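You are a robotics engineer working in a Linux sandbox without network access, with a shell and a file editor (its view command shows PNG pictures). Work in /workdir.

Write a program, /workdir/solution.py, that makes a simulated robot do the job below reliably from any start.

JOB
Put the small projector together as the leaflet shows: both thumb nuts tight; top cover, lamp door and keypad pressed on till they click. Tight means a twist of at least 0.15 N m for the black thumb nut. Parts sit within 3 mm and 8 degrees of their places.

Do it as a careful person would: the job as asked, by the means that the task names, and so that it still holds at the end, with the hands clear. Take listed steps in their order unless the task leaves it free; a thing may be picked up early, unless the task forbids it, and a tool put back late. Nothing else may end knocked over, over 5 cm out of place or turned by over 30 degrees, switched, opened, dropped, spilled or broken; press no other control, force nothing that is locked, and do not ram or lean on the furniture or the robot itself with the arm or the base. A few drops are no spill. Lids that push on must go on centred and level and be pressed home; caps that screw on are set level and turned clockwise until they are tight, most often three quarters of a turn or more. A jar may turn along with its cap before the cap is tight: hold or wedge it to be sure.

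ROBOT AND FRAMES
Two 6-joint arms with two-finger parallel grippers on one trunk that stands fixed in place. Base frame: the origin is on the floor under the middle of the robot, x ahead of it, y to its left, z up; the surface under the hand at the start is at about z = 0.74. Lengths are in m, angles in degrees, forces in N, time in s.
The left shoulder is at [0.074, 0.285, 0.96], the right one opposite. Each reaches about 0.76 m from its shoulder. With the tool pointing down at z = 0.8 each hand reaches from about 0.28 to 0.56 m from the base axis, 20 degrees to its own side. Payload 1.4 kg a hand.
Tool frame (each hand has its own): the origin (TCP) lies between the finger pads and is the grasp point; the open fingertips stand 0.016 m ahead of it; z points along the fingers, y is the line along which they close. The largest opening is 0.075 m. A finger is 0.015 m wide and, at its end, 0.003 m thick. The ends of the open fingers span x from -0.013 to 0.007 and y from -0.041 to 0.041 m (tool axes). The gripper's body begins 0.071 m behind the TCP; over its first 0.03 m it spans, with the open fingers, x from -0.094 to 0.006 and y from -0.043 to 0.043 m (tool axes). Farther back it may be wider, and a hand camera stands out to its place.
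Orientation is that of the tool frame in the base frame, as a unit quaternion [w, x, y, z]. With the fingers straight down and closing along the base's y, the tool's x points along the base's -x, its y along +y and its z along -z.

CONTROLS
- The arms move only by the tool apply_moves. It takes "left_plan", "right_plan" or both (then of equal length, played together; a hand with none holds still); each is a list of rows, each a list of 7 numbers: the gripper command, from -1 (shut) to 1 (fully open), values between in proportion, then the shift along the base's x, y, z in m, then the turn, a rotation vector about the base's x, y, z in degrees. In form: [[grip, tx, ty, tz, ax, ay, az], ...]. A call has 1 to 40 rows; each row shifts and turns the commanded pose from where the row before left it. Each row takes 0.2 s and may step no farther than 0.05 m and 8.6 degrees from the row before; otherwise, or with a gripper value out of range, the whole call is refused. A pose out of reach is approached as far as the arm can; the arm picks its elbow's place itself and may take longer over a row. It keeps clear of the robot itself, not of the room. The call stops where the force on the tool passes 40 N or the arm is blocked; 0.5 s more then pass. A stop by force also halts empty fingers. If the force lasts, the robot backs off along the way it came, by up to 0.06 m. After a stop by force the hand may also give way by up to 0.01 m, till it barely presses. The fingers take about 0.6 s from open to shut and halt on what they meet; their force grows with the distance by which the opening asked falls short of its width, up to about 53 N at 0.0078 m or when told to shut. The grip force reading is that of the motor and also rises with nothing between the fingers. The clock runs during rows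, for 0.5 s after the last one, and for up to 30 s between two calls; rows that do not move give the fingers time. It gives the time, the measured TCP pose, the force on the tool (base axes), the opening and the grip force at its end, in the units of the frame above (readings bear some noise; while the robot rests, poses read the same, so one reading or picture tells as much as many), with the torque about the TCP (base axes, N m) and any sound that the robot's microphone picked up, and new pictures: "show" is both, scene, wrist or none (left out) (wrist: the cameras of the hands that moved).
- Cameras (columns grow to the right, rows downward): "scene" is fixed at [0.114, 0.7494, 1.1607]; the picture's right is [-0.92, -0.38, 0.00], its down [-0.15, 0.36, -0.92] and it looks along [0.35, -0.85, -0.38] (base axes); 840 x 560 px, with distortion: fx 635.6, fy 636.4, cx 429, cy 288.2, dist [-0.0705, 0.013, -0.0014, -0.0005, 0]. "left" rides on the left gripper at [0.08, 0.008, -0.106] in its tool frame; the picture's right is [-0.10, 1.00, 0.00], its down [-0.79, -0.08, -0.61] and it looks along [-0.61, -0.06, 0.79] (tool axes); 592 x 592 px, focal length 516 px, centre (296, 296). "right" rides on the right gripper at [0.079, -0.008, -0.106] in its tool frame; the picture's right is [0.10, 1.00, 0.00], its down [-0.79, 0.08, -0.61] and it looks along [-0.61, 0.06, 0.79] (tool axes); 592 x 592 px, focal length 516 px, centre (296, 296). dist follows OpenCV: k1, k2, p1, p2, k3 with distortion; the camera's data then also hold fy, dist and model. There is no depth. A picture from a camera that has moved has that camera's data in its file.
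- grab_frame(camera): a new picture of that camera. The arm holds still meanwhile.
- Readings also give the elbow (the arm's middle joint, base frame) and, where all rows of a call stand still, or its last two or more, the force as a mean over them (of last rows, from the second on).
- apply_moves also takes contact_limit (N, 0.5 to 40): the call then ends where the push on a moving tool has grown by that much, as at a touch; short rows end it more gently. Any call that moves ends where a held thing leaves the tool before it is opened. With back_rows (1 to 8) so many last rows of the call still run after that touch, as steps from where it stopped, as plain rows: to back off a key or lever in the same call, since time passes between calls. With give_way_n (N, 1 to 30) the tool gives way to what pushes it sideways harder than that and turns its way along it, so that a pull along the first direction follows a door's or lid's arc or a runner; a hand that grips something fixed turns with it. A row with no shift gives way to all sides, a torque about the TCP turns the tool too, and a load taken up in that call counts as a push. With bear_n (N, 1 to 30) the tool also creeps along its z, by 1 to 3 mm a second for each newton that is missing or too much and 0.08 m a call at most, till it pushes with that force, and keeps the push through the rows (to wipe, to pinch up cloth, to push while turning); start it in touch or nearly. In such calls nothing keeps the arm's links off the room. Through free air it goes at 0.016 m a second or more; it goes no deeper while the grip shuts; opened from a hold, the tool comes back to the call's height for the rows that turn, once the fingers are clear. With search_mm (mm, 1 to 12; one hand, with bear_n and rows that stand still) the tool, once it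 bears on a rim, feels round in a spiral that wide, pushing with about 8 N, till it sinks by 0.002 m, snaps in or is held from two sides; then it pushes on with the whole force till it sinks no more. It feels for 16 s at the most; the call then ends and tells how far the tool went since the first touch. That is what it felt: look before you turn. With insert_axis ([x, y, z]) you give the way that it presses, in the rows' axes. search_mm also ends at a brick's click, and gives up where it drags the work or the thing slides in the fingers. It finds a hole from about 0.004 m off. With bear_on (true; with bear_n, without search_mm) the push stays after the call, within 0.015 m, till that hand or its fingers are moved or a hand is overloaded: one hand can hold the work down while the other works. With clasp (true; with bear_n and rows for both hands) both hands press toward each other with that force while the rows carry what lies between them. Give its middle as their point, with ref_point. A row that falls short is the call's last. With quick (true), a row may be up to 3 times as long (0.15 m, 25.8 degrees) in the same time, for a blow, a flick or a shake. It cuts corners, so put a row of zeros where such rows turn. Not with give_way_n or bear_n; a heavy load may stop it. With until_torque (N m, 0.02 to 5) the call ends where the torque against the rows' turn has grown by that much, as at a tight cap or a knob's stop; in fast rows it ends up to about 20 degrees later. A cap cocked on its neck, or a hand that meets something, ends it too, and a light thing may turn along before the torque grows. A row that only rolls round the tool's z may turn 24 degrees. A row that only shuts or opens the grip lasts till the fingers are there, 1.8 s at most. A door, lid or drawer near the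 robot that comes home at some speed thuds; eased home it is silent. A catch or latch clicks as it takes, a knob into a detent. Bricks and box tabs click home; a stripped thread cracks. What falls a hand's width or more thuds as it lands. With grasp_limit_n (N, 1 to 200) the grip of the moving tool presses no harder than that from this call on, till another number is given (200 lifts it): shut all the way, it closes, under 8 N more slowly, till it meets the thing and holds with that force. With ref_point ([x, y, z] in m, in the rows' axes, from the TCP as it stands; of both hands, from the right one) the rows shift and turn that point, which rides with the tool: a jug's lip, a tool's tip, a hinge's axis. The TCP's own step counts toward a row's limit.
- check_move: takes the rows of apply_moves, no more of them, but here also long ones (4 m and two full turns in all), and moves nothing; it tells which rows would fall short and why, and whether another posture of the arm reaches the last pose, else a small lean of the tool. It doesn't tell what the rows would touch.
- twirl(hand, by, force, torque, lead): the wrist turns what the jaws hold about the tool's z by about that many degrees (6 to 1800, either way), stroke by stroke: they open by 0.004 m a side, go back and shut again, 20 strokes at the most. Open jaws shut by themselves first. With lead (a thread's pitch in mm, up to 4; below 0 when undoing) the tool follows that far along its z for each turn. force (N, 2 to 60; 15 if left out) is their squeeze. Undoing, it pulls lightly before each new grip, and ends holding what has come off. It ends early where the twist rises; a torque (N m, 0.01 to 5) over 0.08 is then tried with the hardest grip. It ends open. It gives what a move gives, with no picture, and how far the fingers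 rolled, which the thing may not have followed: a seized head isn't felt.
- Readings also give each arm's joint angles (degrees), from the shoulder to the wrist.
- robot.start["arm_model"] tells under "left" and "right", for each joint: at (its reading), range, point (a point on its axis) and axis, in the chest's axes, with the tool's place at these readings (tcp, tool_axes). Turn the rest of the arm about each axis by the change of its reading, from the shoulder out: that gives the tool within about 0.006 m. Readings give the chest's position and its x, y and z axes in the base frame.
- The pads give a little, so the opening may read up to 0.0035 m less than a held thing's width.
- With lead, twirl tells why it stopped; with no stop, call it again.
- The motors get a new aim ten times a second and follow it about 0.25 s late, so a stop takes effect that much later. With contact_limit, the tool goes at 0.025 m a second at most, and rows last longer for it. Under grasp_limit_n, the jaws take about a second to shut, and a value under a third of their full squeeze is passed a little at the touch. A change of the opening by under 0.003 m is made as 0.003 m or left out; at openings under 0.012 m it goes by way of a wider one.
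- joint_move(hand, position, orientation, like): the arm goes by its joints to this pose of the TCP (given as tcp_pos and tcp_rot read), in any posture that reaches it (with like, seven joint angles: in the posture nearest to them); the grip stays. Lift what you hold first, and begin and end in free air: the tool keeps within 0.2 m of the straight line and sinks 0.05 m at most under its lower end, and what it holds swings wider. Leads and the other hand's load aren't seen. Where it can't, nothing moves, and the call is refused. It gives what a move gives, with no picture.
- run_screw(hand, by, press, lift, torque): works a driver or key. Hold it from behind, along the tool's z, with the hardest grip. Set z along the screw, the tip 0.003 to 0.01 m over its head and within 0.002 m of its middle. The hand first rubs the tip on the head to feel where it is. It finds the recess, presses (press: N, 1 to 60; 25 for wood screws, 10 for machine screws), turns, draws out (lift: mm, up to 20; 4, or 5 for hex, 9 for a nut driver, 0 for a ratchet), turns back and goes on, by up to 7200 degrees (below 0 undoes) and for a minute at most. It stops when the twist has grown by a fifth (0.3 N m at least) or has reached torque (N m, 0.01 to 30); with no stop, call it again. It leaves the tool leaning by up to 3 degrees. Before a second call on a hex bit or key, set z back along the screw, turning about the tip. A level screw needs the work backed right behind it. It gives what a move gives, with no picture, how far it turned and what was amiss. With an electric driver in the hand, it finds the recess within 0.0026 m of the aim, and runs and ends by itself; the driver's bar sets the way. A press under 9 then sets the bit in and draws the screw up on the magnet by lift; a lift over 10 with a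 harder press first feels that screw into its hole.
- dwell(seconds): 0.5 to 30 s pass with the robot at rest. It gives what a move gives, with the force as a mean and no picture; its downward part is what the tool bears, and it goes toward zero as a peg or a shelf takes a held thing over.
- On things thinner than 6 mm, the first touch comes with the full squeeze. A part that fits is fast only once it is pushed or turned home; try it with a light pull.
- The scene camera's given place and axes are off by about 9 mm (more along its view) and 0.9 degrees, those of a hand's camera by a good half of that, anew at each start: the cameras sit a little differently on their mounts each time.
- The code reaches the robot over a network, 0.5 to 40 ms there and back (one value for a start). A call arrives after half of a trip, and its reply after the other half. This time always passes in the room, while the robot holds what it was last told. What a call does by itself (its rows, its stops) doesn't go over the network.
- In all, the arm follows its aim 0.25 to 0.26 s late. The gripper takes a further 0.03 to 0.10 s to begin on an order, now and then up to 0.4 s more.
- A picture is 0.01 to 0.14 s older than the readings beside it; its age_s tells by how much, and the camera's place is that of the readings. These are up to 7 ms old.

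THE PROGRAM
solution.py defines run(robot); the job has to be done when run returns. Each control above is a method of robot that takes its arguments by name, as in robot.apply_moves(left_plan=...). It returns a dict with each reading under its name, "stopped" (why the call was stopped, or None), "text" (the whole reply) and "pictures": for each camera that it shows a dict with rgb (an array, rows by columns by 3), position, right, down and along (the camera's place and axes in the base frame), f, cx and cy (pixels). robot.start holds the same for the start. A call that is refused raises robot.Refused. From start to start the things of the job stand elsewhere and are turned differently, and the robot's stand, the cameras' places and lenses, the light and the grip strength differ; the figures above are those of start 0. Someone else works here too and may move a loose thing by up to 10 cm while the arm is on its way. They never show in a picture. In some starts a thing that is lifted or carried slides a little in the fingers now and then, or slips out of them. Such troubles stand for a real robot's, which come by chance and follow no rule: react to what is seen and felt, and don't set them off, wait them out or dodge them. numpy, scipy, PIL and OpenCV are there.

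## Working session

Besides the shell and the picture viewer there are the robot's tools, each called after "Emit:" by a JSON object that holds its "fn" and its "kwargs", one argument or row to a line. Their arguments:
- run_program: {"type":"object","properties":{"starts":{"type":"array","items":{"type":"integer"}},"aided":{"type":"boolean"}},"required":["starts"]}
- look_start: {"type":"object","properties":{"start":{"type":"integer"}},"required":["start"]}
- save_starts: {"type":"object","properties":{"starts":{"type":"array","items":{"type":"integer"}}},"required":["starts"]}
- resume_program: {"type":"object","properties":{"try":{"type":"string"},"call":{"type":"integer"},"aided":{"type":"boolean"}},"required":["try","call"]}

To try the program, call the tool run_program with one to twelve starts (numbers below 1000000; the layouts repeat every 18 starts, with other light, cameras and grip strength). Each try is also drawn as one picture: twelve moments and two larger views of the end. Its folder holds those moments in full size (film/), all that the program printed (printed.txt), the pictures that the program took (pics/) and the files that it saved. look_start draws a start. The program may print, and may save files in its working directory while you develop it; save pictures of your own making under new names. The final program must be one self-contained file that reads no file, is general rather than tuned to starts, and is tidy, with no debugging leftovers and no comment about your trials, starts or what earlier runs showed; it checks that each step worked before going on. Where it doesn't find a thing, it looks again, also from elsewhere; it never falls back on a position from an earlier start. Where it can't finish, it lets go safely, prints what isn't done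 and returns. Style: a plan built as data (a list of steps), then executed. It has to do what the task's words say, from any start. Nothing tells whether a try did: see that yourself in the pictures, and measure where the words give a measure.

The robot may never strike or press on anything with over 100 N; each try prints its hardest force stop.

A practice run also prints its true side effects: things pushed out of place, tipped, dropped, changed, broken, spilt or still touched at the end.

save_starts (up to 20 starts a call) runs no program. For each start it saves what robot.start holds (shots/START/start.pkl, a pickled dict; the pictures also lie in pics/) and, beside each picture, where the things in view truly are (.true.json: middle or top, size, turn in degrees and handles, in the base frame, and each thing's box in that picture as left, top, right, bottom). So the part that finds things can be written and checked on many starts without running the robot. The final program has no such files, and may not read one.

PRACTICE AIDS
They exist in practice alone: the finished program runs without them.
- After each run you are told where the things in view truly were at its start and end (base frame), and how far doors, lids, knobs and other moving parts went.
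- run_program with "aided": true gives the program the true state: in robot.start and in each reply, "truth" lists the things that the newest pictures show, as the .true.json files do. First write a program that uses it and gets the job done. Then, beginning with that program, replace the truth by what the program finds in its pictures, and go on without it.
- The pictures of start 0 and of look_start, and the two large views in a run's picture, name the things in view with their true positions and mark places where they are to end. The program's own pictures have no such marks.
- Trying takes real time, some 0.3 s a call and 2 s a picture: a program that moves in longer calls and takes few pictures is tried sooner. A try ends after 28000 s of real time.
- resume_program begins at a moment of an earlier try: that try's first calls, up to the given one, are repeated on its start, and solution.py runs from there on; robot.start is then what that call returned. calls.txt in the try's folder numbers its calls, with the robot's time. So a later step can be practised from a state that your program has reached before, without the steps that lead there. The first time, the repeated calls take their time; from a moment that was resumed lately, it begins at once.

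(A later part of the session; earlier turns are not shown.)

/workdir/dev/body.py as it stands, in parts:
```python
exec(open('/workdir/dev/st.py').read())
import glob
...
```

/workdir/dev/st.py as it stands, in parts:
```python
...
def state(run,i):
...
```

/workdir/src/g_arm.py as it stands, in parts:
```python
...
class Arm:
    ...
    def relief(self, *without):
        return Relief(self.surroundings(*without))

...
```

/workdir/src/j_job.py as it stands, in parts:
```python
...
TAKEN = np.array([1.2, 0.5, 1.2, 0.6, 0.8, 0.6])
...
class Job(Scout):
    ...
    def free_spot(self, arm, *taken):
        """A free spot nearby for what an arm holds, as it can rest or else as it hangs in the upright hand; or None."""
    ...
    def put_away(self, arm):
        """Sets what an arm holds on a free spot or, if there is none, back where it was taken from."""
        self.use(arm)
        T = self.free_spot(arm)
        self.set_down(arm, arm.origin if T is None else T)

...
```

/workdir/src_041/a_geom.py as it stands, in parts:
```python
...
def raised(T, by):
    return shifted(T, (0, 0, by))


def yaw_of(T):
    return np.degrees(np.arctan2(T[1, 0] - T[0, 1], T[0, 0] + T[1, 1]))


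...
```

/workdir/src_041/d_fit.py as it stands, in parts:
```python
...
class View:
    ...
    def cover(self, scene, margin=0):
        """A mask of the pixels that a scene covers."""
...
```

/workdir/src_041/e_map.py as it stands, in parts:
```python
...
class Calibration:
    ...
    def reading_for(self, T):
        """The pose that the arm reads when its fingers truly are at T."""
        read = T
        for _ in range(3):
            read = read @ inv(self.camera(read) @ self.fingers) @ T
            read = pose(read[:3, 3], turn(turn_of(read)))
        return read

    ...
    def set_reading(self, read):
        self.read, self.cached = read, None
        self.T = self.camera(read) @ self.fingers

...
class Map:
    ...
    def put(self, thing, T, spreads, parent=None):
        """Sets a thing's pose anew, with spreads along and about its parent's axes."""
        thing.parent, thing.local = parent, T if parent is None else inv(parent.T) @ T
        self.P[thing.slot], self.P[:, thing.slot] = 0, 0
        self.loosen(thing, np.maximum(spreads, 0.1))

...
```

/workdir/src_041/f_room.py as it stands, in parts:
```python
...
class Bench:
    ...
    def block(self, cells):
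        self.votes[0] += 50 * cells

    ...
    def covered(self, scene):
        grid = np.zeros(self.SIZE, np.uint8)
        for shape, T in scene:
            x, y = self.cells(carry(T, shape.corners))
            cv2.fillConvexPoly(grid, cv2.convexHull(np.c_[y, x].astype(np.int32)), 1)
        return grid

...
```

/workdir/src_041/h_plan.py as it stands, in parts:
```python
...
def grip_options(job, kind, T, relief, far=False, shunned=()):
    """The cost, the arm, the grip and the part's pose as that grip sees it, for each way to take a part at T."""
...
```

View /workdir/runs/042_start407/film.png

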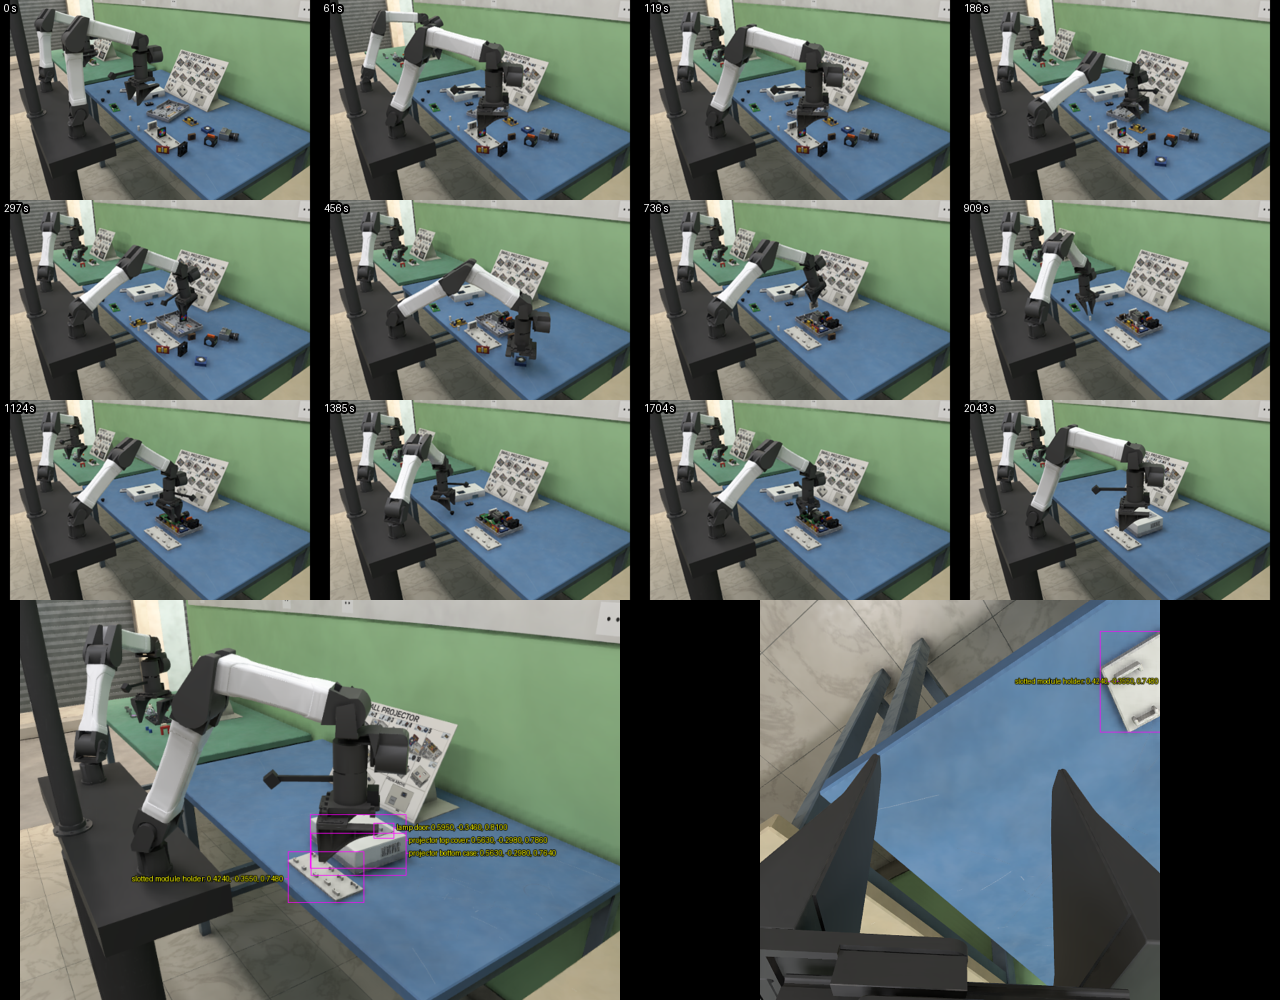

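```bash
cd /workdir && ./mk.sh && python - <<'E'
exec(open('dev/st.py').read())
j=state('41.407',18); arm=j.arms['right']; cover=j.world['cover']
opts=grip_options(j,'cover',cover.T,arm.relief(cover))
c,a,g,start=next(o for o in opts if o[1] is arm)
arm.eye.set_reading(arm.eye.reading_for(raised(start@g.G,0.03))); arm.opening=g.width
origin=cover.T.copy(); j.world.put(cover,raised(start,0.03),TAKEN,arm.eye); arm.held,arm.hold,arm.origin=cover,g,origin
T=j.free_spot(arm); print('spot',None if T is None else (T[:3,3]*1000,yaw_of(T)))
U=j.free_spot(arm,(cover.shape,T)); print('other spot',None if U is None else U[:3,3]*1000)
j.bench.block(j.bench.covered([(cover.shape,T)])); j.working=arm
j.set_down=lambda arm,T:print('set_down at',T[:3,3]*1000,'origin',origin[:3,3]*1000)
j.put_away(arm)
E
cat src/a_geom.py src/b_solids.py src/c_parts.py
```

```text
spot (array([ 616., -552.,  740.]), np.float64(-14.999999999999996))
other spot None
set_down at [625.5 151.1 739.8] origin [625.5 151.1 739.8]
import collections
import contextlib
import copy
import functools
import itertools

import numpy as np
import cv2
from scipy.spatial.transform import Rotation


# ---------------------------------------------------------------- geometry

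def turn(vector):
    """Rotation matrix of a rotation vector in degrees."""
    return cv2.Rodrigues(np.radians(np.asarray(vector, float)))[0]


def turn_of(matrix):
    """Rotation vector in degrees of a rotation matrix or a pose."""
    return Rotation.from_matrix(matrix[:3, :3]).as_rotvec(degrees=True)


def rx(a):
    c, s = np.cos(np.radians(a)), np.sin(np.radians(a))
    return np.array([[1, 0, 0], [0, c, -s], [0, s, c]])


def ry(a):
    c, s = np.cos(np.radians(a)), np.sin(np.radians(a))
    return np.array([[c, 0, s], [0, 1, 0], [-s, 0, c]])


def rz(a):
    c, s = np.cos(np.radians(a)), np.sin(np.radians(a))
    return np.array([[c, -s, 0], [s, c, 0], [0, 0, 1]])


def pose(p=(0, 0, 0), R=np.eye(3)):
    T = np.eye(4)
    T[:3, :3], T[:3, 3] = R, p
    return T


def flat(x, y, z, yaw=0.0):
    return pose((x, y, z), rz(yaw))


def inv(T):
    return pose(-T[:3, :3].T @ T[:3, 3], T[:3, :3].T)


def carry(T, points):
    return np.asarray(points, float) @ T[:3, :3].T + T[:3, 3]


def shifted(T, by):
    return pose(T[:3, 3] + by, T[:3, :3])


def raised(T, by):
    return shifted(T, (0, 0, by))


def yaw_of(T):
    return np.degrees(np.arctan2(T[1, 0] - T[0, 1], T[0, 0] + T[1, 1]))


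def lean_of(T):
    return np.degrees(np.arccos(np.clip(T[2, 2], -1, 1)))


def wrap(angle, period=360.0):
    return (angle + period / 2) % period - period / 2


def length(v):
    return float(np.linalg.norm(v))


def gap_between(A, B):
    """Distance and angle between two poses."""
    return length(A[:3, 3] - B[:3, 3]), length(turn_of(A[:3, :3] @ B[:3, :3].T))


def blend(A, B, t):
    R = turn(t * turn_of(B[:3, :3] @ A[:3, :3].T)) @ A[:3, :3]
    return pose(A[:3, 3] + t * (B[:3, 3] - A[:3, 3]), R)


# -------------------------------------------------------------- kinematics

SIDES = {"left": 1, "right": -1}
UPPER_ARM, FOREARM, FOREARM_RISE = 0.264, 0.245, 0.06
SHOULDER_OUT, WRIST_LINK, HAND_LENGTH, HAND_OFFSET = 0.02, 0.074, 0.1663, 0.044
JOINT_LOW = np.array([-148.0, -88, 2, -88, 2, -118])
JOINT_HIGH = np.array([173.0, 118, 175, 88, 178, 118])
TOOL_IN_WRIST = np.array([[0.0, 0, 1], [0, 1, 0], [-1, 0, 0]])
DOWN = np.diag([-1.0, 1, -1])


def shoulder(side):
    return np.array([0.06, 0.3 * side, 0.96])


def posture_of(side, T):
    """A tool pose, or an array of them, as heading, wrist radius, wrist height, pitch, swing and roll."""
    x, y, z, p = np.moveaxis(T[..., :3, :], (-1, -2), (0, 1))
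    w = [p[k] - HAND_LENGTH * z[k] - HAND_OFFSET * x[k] - shoulder(side)[k] for k in range(3)]
    heading = np.arctan2(w[1], w[0])
    c, s = np.cos(heading), np.sin(heading)
    pitch = np.arctan2(-z[2], c * z[0] + s * z[1])
    swing = np.arcsin(np.clip(c * z[1] - s * z[0], -1, 1))
    ahead, aside, cp, sp = c * y[0] + s * y[1], c * y[1] - s * y[0], np.cos(pitch), np.sin(pitch)
    roll = np.arctan2(sp * ahead + cp * y[2], np.cos(swing) * aside + np.sin(swing) * (sp * y[2] - cp * ahead))
    radius = np.hypot(w[0], w[1]) - SHOULDER_OUT - WRIST_LINK * cp
    return np.array([np.degrees(heading), radius, w[2] + WRIST_LINK * sp, *np.degrees([pitch, swing, roll])])


def pose_of(side, posture):
    heading, radius, height, pitch, swing, roll = posture
    R = rz(heading)
    p = shoulder(side) + R @ (radius + SHOULDER_OUT, 0, height)
    R = R @ ry(pitch)
    p = p + R[:, 0] * WRIST_LINK
    R = R @ rz(swing) @ rx(roll)
    return pose(p + R @ (HAND_LENGTH, 0, -HAND_OFFSET), R @ TOOL_IN_WRIST)


def joints_of(side, T):
    return joints_at(side, posture_of(side, T))


def joints_at(side, posture):
    """Joint angles for a posture, with the arm straight where it is out of reach."""
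    heading, radius, height, pitch, swing, roll = posture
    fore = np.hypot(FOREARM, FOREARM_RISE)
    cosine = np.clip((radius ** 2 + height ** 2 - UPPER_ARM ** 2 - fore ** 2) / (2 * UPPER_ARM * fore), -1, 1)
    bend = np.arccos(cosine)
    lift = np.degrees(np.arctan2(radius, height) - np.arctan2(fore * np.sin(bend), UPPER_ARM + fore * cosine))
    elbow = np.degrees(bend + np.arctan2(FOREARM_RISE, FOREARM))
    return np.array([-side * heading, lift, elbow, pitch - lift - elbow + 90, 90 + side * swing, -side * roll])


def tool_of(side, q):
    wrist = ry(q[1]) @ (0, 0, UPPER_ARM) + ry(q[1] + q[2] - 90) @ (FOREARM, 0, FOREARM_RISE)
    return pose_of(side, (-side * q[0], wrist[0], wrist[2], q[1] + q[2] + q[3] - 90,
                          side * (q[4] - 90), -side * q[5]))


# ------------------------------------------------------------ solid models

class Solid:
    """A convex body between two rings of corners; given in mm, kept in m."""

    def __init__(self, first, second, colour, bevel=0.0, trust=1.0):
        first, second = np.asarray(first, float), np.asarray(second, float)
        n = len(first)
        self.corners = np.vstack([first, second]) / 1000
        sides = np.cross(np.roll(second, -1, 0) - first, np.roll(first, -1, 0) - second)
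        ends = [np.cross(ring, np.roll(ring, -1, 0)).sum(0) for ring in (first, second)]
        normals = np.vstack([sides, ends])
        middles = np.vstack([(first + np.roll(second, -1, 0)) / 2, first.mean(0), second.mean(0)])
        normals *= np.sign(np.sum(normals * (middles - self.corners.mean(0) * 1000), 1))[:, None]
        self.normals = normals / np.linalg.norm(normals, axis=1)[:, None]
        self.offsets = (self.corners @ self.normals.T).max(0)
        self.colour, self.bevel, self.trust = colour, bevel / 1000, trust
        after = [(i + 1) % n for i in range(n)]
        self.edges = [(i + n * k, after[i] + n * k, i, n + k, False) for k in (0, 1) for i in range(n)]
        self.edges += [(after[i], after[i] + n, i, after[i], n > 8) for i in range(n)]

    def moved(self, T):
        other = copy.copy(self)
        other.corners, other.normals = carry(T, self.corners), self.normals @ T[:3, :3].T
        other.offsets = (other.corners @ other.normals.T).max(0)
        return other


def span_of(value):
    return sorted(value) if np.ndim(value) else (-value, value)


def prism(outline, span, colour, axis=2, bevel=0.0, trust=1.0):
    return Solid(*(np.insert(np.asarray(outline, float), axis, end, 1) for end in span_of(span)), colour, bevel, trust)


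def rectangle(x, y, z):
    (x0, x1), (y0, y1) = span_of(x), span_of(y)
    return [(x0, y0, z), (x1, y0, z), (x1, y1, z), (x0, y1, z)]


def box(x, y, z, colour, bevel=0.0, trust=1.0):
    return Solid(*(rectangle(x, y, end) for end in span_of(z)), colour, bevel, trust)


def rod(centre, radius, span, colour, axis=2, bevel=0.0, trust=1.0, n=20):
    angles = np.arange(n) * 2 * np.pi / n
    radius = radius * 2 / (1 + np.cos(np.pi / n))
    return prism(np.c_[np.cos(angles), np.sin(angles)] * radius + centre, span, colour, axis, bevel, trust)


class Shape:
    """A thing made of solids, with points along its edges."""

    def __init__(self, solids, spacing=1.2):
        self.solids = solids
        corners = np.vstack([s.corners for s in solids])
        self.low, self.high = corners.min(0), corners.max(0)
        self.corners = corners
        self.starts = np.cumsum([0] + [len(s.corners) for s in solids])[:-1]
        self.first_face = np.cumsum([0] + [len(s.normals) for s in solids])
        self.normals = np.vstack([s.normals for s in solids])
        self.colours = np.vstack([np.tile(s.colour, (len(s.normals), 1)) for s in solids]).astype(float)
        self.owner = np.repeat(np.arange(len(solids)), np.diff(self.first_face))
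        rows = []
        for index, s in enumerate(solids):
            for a, b, f, g, smooth in s.edges if s.trust else ():
                along = s.corners[b] - s.corners[a]
                size = length(along) * 1000
                if size < 0.3:
                    continue
                n = max(1, int(size / spacing))
                for t in (np.arange(n) + 0.5) / n:
                    rows.append([*(s.corners[a] + t * along), *(along / length(along)), *s.normals[f],
                                 *s.normals[g], smooth, s.bevel, s.trust, index])
        self.edge_points = np.array(rows).reshape(-1, 16)

    def cast(self, T, rays, depth):
        """Faces that rays (x/z, y/z) of a camera meet nearer than depth, which is updated."""
        faces = np.full(len(rays), -1)
        seen = carry(T, self.corners)
        if seen[:, 2].max() < 0.01:
            return faces
        spots = seen[:, :2] / np.maximum(seen[:, 2:], 1e-3)
        low, high = np.minimum.reduceat(spots, self.starts), np.maximum.reduceat(spots, self.starts)
        near = np.flatnonzero(np.all((rays >= low.min(0)) & (rays <= high.max(0)), 1))
        if not len(near):
            return faces
        u, v = rays[near].T
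        ways, eye = np.c_[u, v, np.ones(len(u))] @ T[:3, :3], inv(T)[:3, 3]
        for index, s in enumerate(self.solids):
            (u0, v0), (u1, v1) = low[index], high[index]
            k = np.flatnonzero((u >= u0) & (u <= u1) & (v >= v0) & (v <= v1))
            if not len(k):
                continue
            slope = s.normals @ ways[k].T + 1e-12
            t = (s.offsets - s.normals @ eye)[:, None] / slope
            entry = np.where(slope < 0, t, -np.inf)
            face, enter = entry.argmax(0), entry.max(0)
            hit = (enter < np.where(slope > 0, t, np.inf).min(0)) & (enter > 0) & (enter < depth[near[k]])
            depth[near[k[hit]]] = enter[hit]
            faces[near[k[hit]]] = self.first_face[index] + face[hit]
        return faces



# ---------------------------------------------- the parts and the gripper (mm)

BOTH = (1, -1)
BLACK, WHITE, FINGER_GREY = (36, 38, 41), (208, 214, 222), (62, 63, 68)
CASE_GREY, HOLDER_GREY = (172, 175, 182), (168, 172, 175)
FEET, FLOOR, BOSS, RIM, POST_TOP, STUD_TOP = 5.0, 8.0, 14.0, 23.8, 31.0, 48.0
BOARD_LEVEL, NUT_LEVEL, COVER_HEIGHT = 38.0, 39.6, 43.0
STUDS = [(-31, 36), (72, 36)]
WALLS = [(105, (72, 75)), ((-105, 14), (-75, -72)), ((56, 105), (-75, -72)), ((-105, -102), 75), ((102, 105), 75)]

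# bay: middle, half size of the label, its colour, half size of the part, height of the brackets
BAYS = {
    "wheel": ((-8, -28), (5.5, 16), (55, 58, 60), (4, 22), 12),
    "optics": ((35, -28), (22, 8), (112, 114, 118), (28, 23), 5),
    "fan": ((-88, -30), (8, 19), (50, 52, 54), (7.5, 25), 12),
    "lamp": ((-46, -34), (17, 8), (215, 115, 70), (23, 23), 5),
    "blower": ((-66, 28), (17, 8), (70, 92, 158), (23, 23), 5),
    "ballast": ((-60, 63), (22, 4), (135, 55, 55), (28, 2.5), 12),
    "mains": ((20, 36), (34, 8), (165, 137, 75), (40, 25), 5),
    "filter": ((88, -28), (6.5, 19), (215, 218, 214), (5, 25), 12),
    "speaker": ((90, 36), (7.5, 12), (95, 77, 62), (6, 18), 12),
}
SLOTS = {"fan": -84, "speaker": -42, "wheel": 0, "ballast": 42, "filter": 84}


def brackets(middle, half, span, colour, trust):
    """Four corner brackets round a part; those of a slim part join into two clips."""
    (x, y), a, b = middle, half[0] + 0.45, half[1] + 0.45
    leg_x, leg_y = (a, 4) if a < 10 else (4, b) if b < 10 else (7, 7)
    solids = []
    for s in BOTH:
        for t in BOTH:
            solids += [box((x + s * a, x + s * (a + 2.9)), (y + t * (b - leg_y), y + t * (b + 2.9)), span, colour, 0.6, trust),
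                       box((x + s * (a - leg_x), x + s * (a + 2.9)), (y + t * b, y + t * (b + 2.9)), span, colour, 0.6, trust)]
    return solids


def case_solids(parts=0):
    """The case; its floor gets less light the more parts it holds."""
    dim, wall = lambda colour: np.multiply(colour, 1 - 0.05 * parts), (FEET + 1, RIM)
    solids = [box(105, 75, (FEET, FLOOR - 0.1), CASE_GREY, trust=0), box(102, 72, (FEET + 1, FLOOR), dim(CASE_GREY), trust=0)]
    solids += [box(x, y, wall, CASE_GREY, 0.5) for x, y in WALLS]
    solids += [box((s * 95, s * 102), (t * 65, t * 72), (FEET + 1, POST_TOP), CASE_GREY, 1.4, 0.5) for s in BOTH for t in BOTH]
    for (x, y), (a, b), colour, half, height in BAYS.values():
        solids.append(box((x - a, x + a), (y - b, y + b), (FLOOR, FLOOR + 0.1), dim(colour)))
        solids += brackets((x, y), half, (FLOOR, FLOOR + height), dim(CASE_GREY) * 0.93, 0.7 - 0.03 * parts)
    for stud in STUDS:
        solids += [rod(stud, 4.2, (FLOOR, BOSS), dim(CASE_GREY), trust=0.3),
                   rod(stud, 2.4, (FLOOR, STUD_TOP), (190, 192, 195), bevel=0.8, trust=0.3, n=10)]
    return solids


def cover_solids():
    top = (COVER_HEIGHT - 3, COVER_HEIGHT)
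    strips = [(104.6, (-74.6, -58)), ((-104.6, -72), (-58, -10)), ((-20, 104.6), (-58, -10)), (104.6, (-10, 22)),
              ((-104.6, 8), (22, 48)), ((52, 104.6), (22, 48)), (104.6, (48, 74.6))]
    return ([box(x, y, top, WHITE) for x, y in strips] + [box(x, y, (0, top[0]), WHITE, 0.3) for x, y in WALLS]
            + [box((14, 56), (-75, -72), (24, top[0]), WHITE, 0.3)])


def holder_solids():
    solids = [box(38, 105, (2.7, FLOOR), HOLDER_GREY, 0.5)]
    for name, y in SLOTS.items():
        solids += brackets((0, y), sorted(BAYS[name][3], reverse=True), (FLOOR, 16), HOLDER_GREY, 0.3)
    return solids


def leaflet_solids():
    """The leaflet leans back on its stand by 30 degrees."""
    return [Solid(*(rectangle((z * 0.577, z * 0.577 + 5), 220, z) for z in (low, low + 26)), (235, 235, 235), trust=0)
            for low in range(0, 260, 26)]


def wheel_solids():
    solids = [box(22, 4, (0, 46), BLACK, 0.4), rod((0, 25), 6, 4.2, (185, 188, 188), 1, trust=0.4)]
    for k, colour in enumerate([(95, 95, 195), (80, 160, 100), (190, 95, 95)] * 2):
        arc = np.radians(60 * k + np.arange(0, 61, 15))
        for s in BOTH:
            sector = [(0, 25), *np.c_[-s * 17 * np.cos(arc), 25 + 17 * np.sin(arc)]]
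            solids.append(prism(sector, (s * 3.5, s * 4.1), colour, 1, trust=0.4))
    return solids


def optics_solids():
    solids = [box(28, 23, (0, 34), (116, 122, 130), 0.6), box(20, (-2.7, 21.3), (34, 43), (110, 116, 121), trust=0.2)]
    solids += [rod((0, 19), radius, span, colour, 1, bevel) for radius, span, colour, bevel in (
        (13, (-23, -35), BLACK, 0), (15, (-35, -44.5), (50, 54, 58), 0), (16.4, (-44.5, -60.4), (54, 58, 63), 1))]
    return solids + [rod((s * 22, -16), 2.8, (34, 35), (165, 170, 175), trust=0.2, n=10) for s in BOTH]


def mains_solids():
    solids = [box(40, 25, (0, 2), (135, 115, 72), 0.2), box(13.7, 5.3, (2, 22.5), (48, 50, 48), 0.3),
              box(10.8, 13, (2, 21.3), (165, 148, 62), 1.8, 0.5)]
    for s in BOTH:
        solids += [rod((s * 27, s * 11), 6.7, (2, 20), (58, 66, 100), bevel=0.5),
                   rod((s * 27, s * 11), 5.7, (19, 20.1), (155, 166, 175), trust=0.5),
                   box((s * 19, s * 35), (-s * 7, -s * 17), (2, 16.8), (120, 124, 126), trust=0.3)]
    return solids


def video_solids():
    solids = [box(60, 22, (0, 1.6), (60, 112, 78), 0.1), box(12, 11.7, (1.6, 16), (24, 27, 27))]
    for s in BOTH:
        solids += [box((s * 18.5, s * 31.5), (s * 3.5, s * 16.5), (1.6, 4), (40, 43, 43)),
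                   box((s * 18, s * 36), (-s * 12, -s * 18), (1.6, 7), (185, 190, 172), 0.4, 0.3),
                   rod((s * 51.5, 0), 2.8, (1, 1.65), (50, 72, 90), trust=0.3)]
    return solids


def keypad_solids():
    solids = [box(24.5, 15.5, (4.7, 11), (38, 41, 46), 1.4), box(21.5, 12.5, (0, 4.7), (12, 16, 22)),
              rod((0, 0), 5, (10, 12), (48, 88, 160))]
    return solids + [box((s * 11, s * 21), (t * 3, t * 11), (10, 12), (122, 128, 138), 0.1) for s in BOTH for t in BOTH]


class Kind:
    """A kind of thing: its title, its model, and how many turns about z leave it looking the same."""

    def __init__(self, title, solids, symmetry):
        self.title, self.shape, self.symmetry = title, Shape(solids, 0.8 if len(solids) < 12 else 1.2), symmetry
        self.size = self.shape.high - self.shape.low
        self.middle = (self.shape.high + self.shape.low) / 2


ROUND = 24
KINDS = {
    "case": Kind("bottom case", case_solids(), 1),
    "cover": Kind("top cover", cover_solids(), 1),
    "holder": Kind("module holder", holder_solids(), 1),
    "leaflet": Kind("leaflet", leaflet_solids(), 1),
    "wheel": Kind("colour wheel", wheel_solids(), 2),
    "optics": Kind("optical unit", optics_solids(), 1),
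    "fan": Kind("exhaust fan", [box(25, 7.5, (0, 50), (30, 33, 37), 0.4),
                                rod((0, 25), 8, (0, -7.6), (165, 175, 180), 1, trust=0.1)], 1),
    "lamp": Kind("lamp", [box(23, 23, (0, 35), BLACK, 0.4), box(4, 17, (35, 48), (145, 76, 46), 1),
                          rod((0, 18.6), 14.4, 23.3, (103, 150, 200), 0), box(15, 23.3, (9, 29), (108, 116, 120), trust=0)], 2),
    "ballast": Kind("ballast card", [box(28, 2.5, (0, 36), (128, 60, 60), 0.4), box(4.2, 6, (9, 32), (145, 150, 162), 0.5, 0.5)]
                    + [box((s * 6.5, s * 20), 6.1, (8.4, 28), (150, 125, 58), 0.6) for s in BOTH], 2),
    "blower": Kind("blower", [box(23, 23, (0, 15.8), (57, 79, 128), 0.5), rod((0, 0), 19, (15, 16), (64, 69, 75)),
                              rod((0, 0), 9.1, (15, 17), (180, 188, 195))], 4),
    "mains": Kind("mains board", mains_solids(), 2),
    "filter": Kind("filter", [box(25, 5, (0, 42), WHITE, 0.4), box(20.7, 5.1, (4, 37.8), (140, 143, 135))], 2),
    "speaker": Kind("loudspeaker", [box(18, 6, (0, 30), (84, 73, 70), 0.5), rod((0, 15.5), 12.1, 6.2, BLACK, 1)], 2),
    "spacer": Kind("spacer", [rod((0, 0), 6, (0, 24), (210, 218, 222)), rod((0, 0), 2.85, (23, 24.05), (113, 115, 115))], ROUND),
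    "video": Kind("video board", video_solids(), 2),
    "nut": Kind("thumb nut", [rod((0, 0), 11.4, (8.4, 18), (36, 39, 43)), rod((0, 0), 7.4, (0, 2.6), (24, 27, 31)),
                              rod((0, 0), 6, (2.6, 8.4), (12, 15, 19)), rod((0, 0), 2.6, (-0.05, 18.05), (7, 7, 8))], ROUND),
    "keypad": Kind("keypad", keypad_solids(), 2),
    "door": Kind("lamp door", [box(28.5, 26.5, (6, 8.2), (150, 156, 166), 0.35), box(15.2, 3.4, (8.2, 19), (150, 156, 166), 1, 0.5),
                               box(25.5, 23.5, (0, 6), (50, 58, 68), trust=0.3), box(25, 23, (-0.05, 1), (150, 156, 166), trust=0)], 2),
}


class Seat:
    """A part's place: what takes it, its pose there, and from what height (mm) on it is guided."""

    def __init__(self, host, spot, z, yaw, entry, depth=0.0):
        self.host, self.S = host, flat(spot[0] / 1000, spot[1] / 1000, z / 1000, yaw)
        self.entry, self.depth, self.shallow = entry / 1000, depth / 1000, entry - depth < 4.5 or host == "cover"
        self.in_case = raised(self.S, RIM / 1000 * (host == "cover"))


SEATS = {name: Seat("case", bay[0], FLOOR, 90 * (bay[3][0] < 10), bay[4]) for name, bay in BAYS.items()}
SEATS.update({f"spacer {k}": Seat("case", stud, BOSS, 0, STUD_TOP - BOSS, 12) for k, stud in enumerate(STUDS, 1)})
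SEATS["video"] = Seat("case", np.mean(STUDS, 0), BOARD_LEVEL, 0, STUD_TOP - BOARD_LEVEL)
SEATS.update({f"nut {k}": Seat("case", stud, NUT_LEVEL, 0, STUD_TOP - NUT_LEVEL, 5.6) for k, stud in enumerate(STUDS, 1)})
SEATS["cover"] = Seat("case", (0, 0), RIM, 0, POST_TOP - RIM)
SEATS["keypad"] = Seat("cover", (30, 35), COVER_HEIGHT - 4.7, 0, 4.7)
SEATS["door"] = Seat("cover", (-46, -34), COVER_HEIGHT - 6, 0, 6)

# z, x from, x to, and the y of a finger's inner and outer side beyond half the opening
FINGER_SECTIONS = [(16, -5, 7, 0, 2.5), (0, -18.7, 7.4, 0.5, 5.3), (-12.5, -29.4, 7.7, 0.9, 7.4),
                   (-30, -44, 8.1, 2, 14.1), (-45.6, -64, 8.5, 3, 20.1), (-64.4, -97, 9, 4.2, 26)]


def gripper_shape(opening, margin=0.0):
    """The fingers and their rail in the tool's frame; with a margin they only serve to hide things."""
    half = opening * 500
    solids = [box((-100, 17), 70, (-80, -68), FINGER_GREY, trust=0)]
    for s in BOTH:
        rings = [rectangle((x0 - margin, x1 + margin), (s * (half + y0 - margin), s * (half + y1 + margin)), z + margin)
                 for z, x0, x1, y0, y1 in FINGER_SECTIONS]
        solids += [Solid(rings[k], rings[k + 1], FINGER_GREY, trust=float(k < 3 and not margin)) for k in range(5)]
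    return Shape(solids, 0.6)
```

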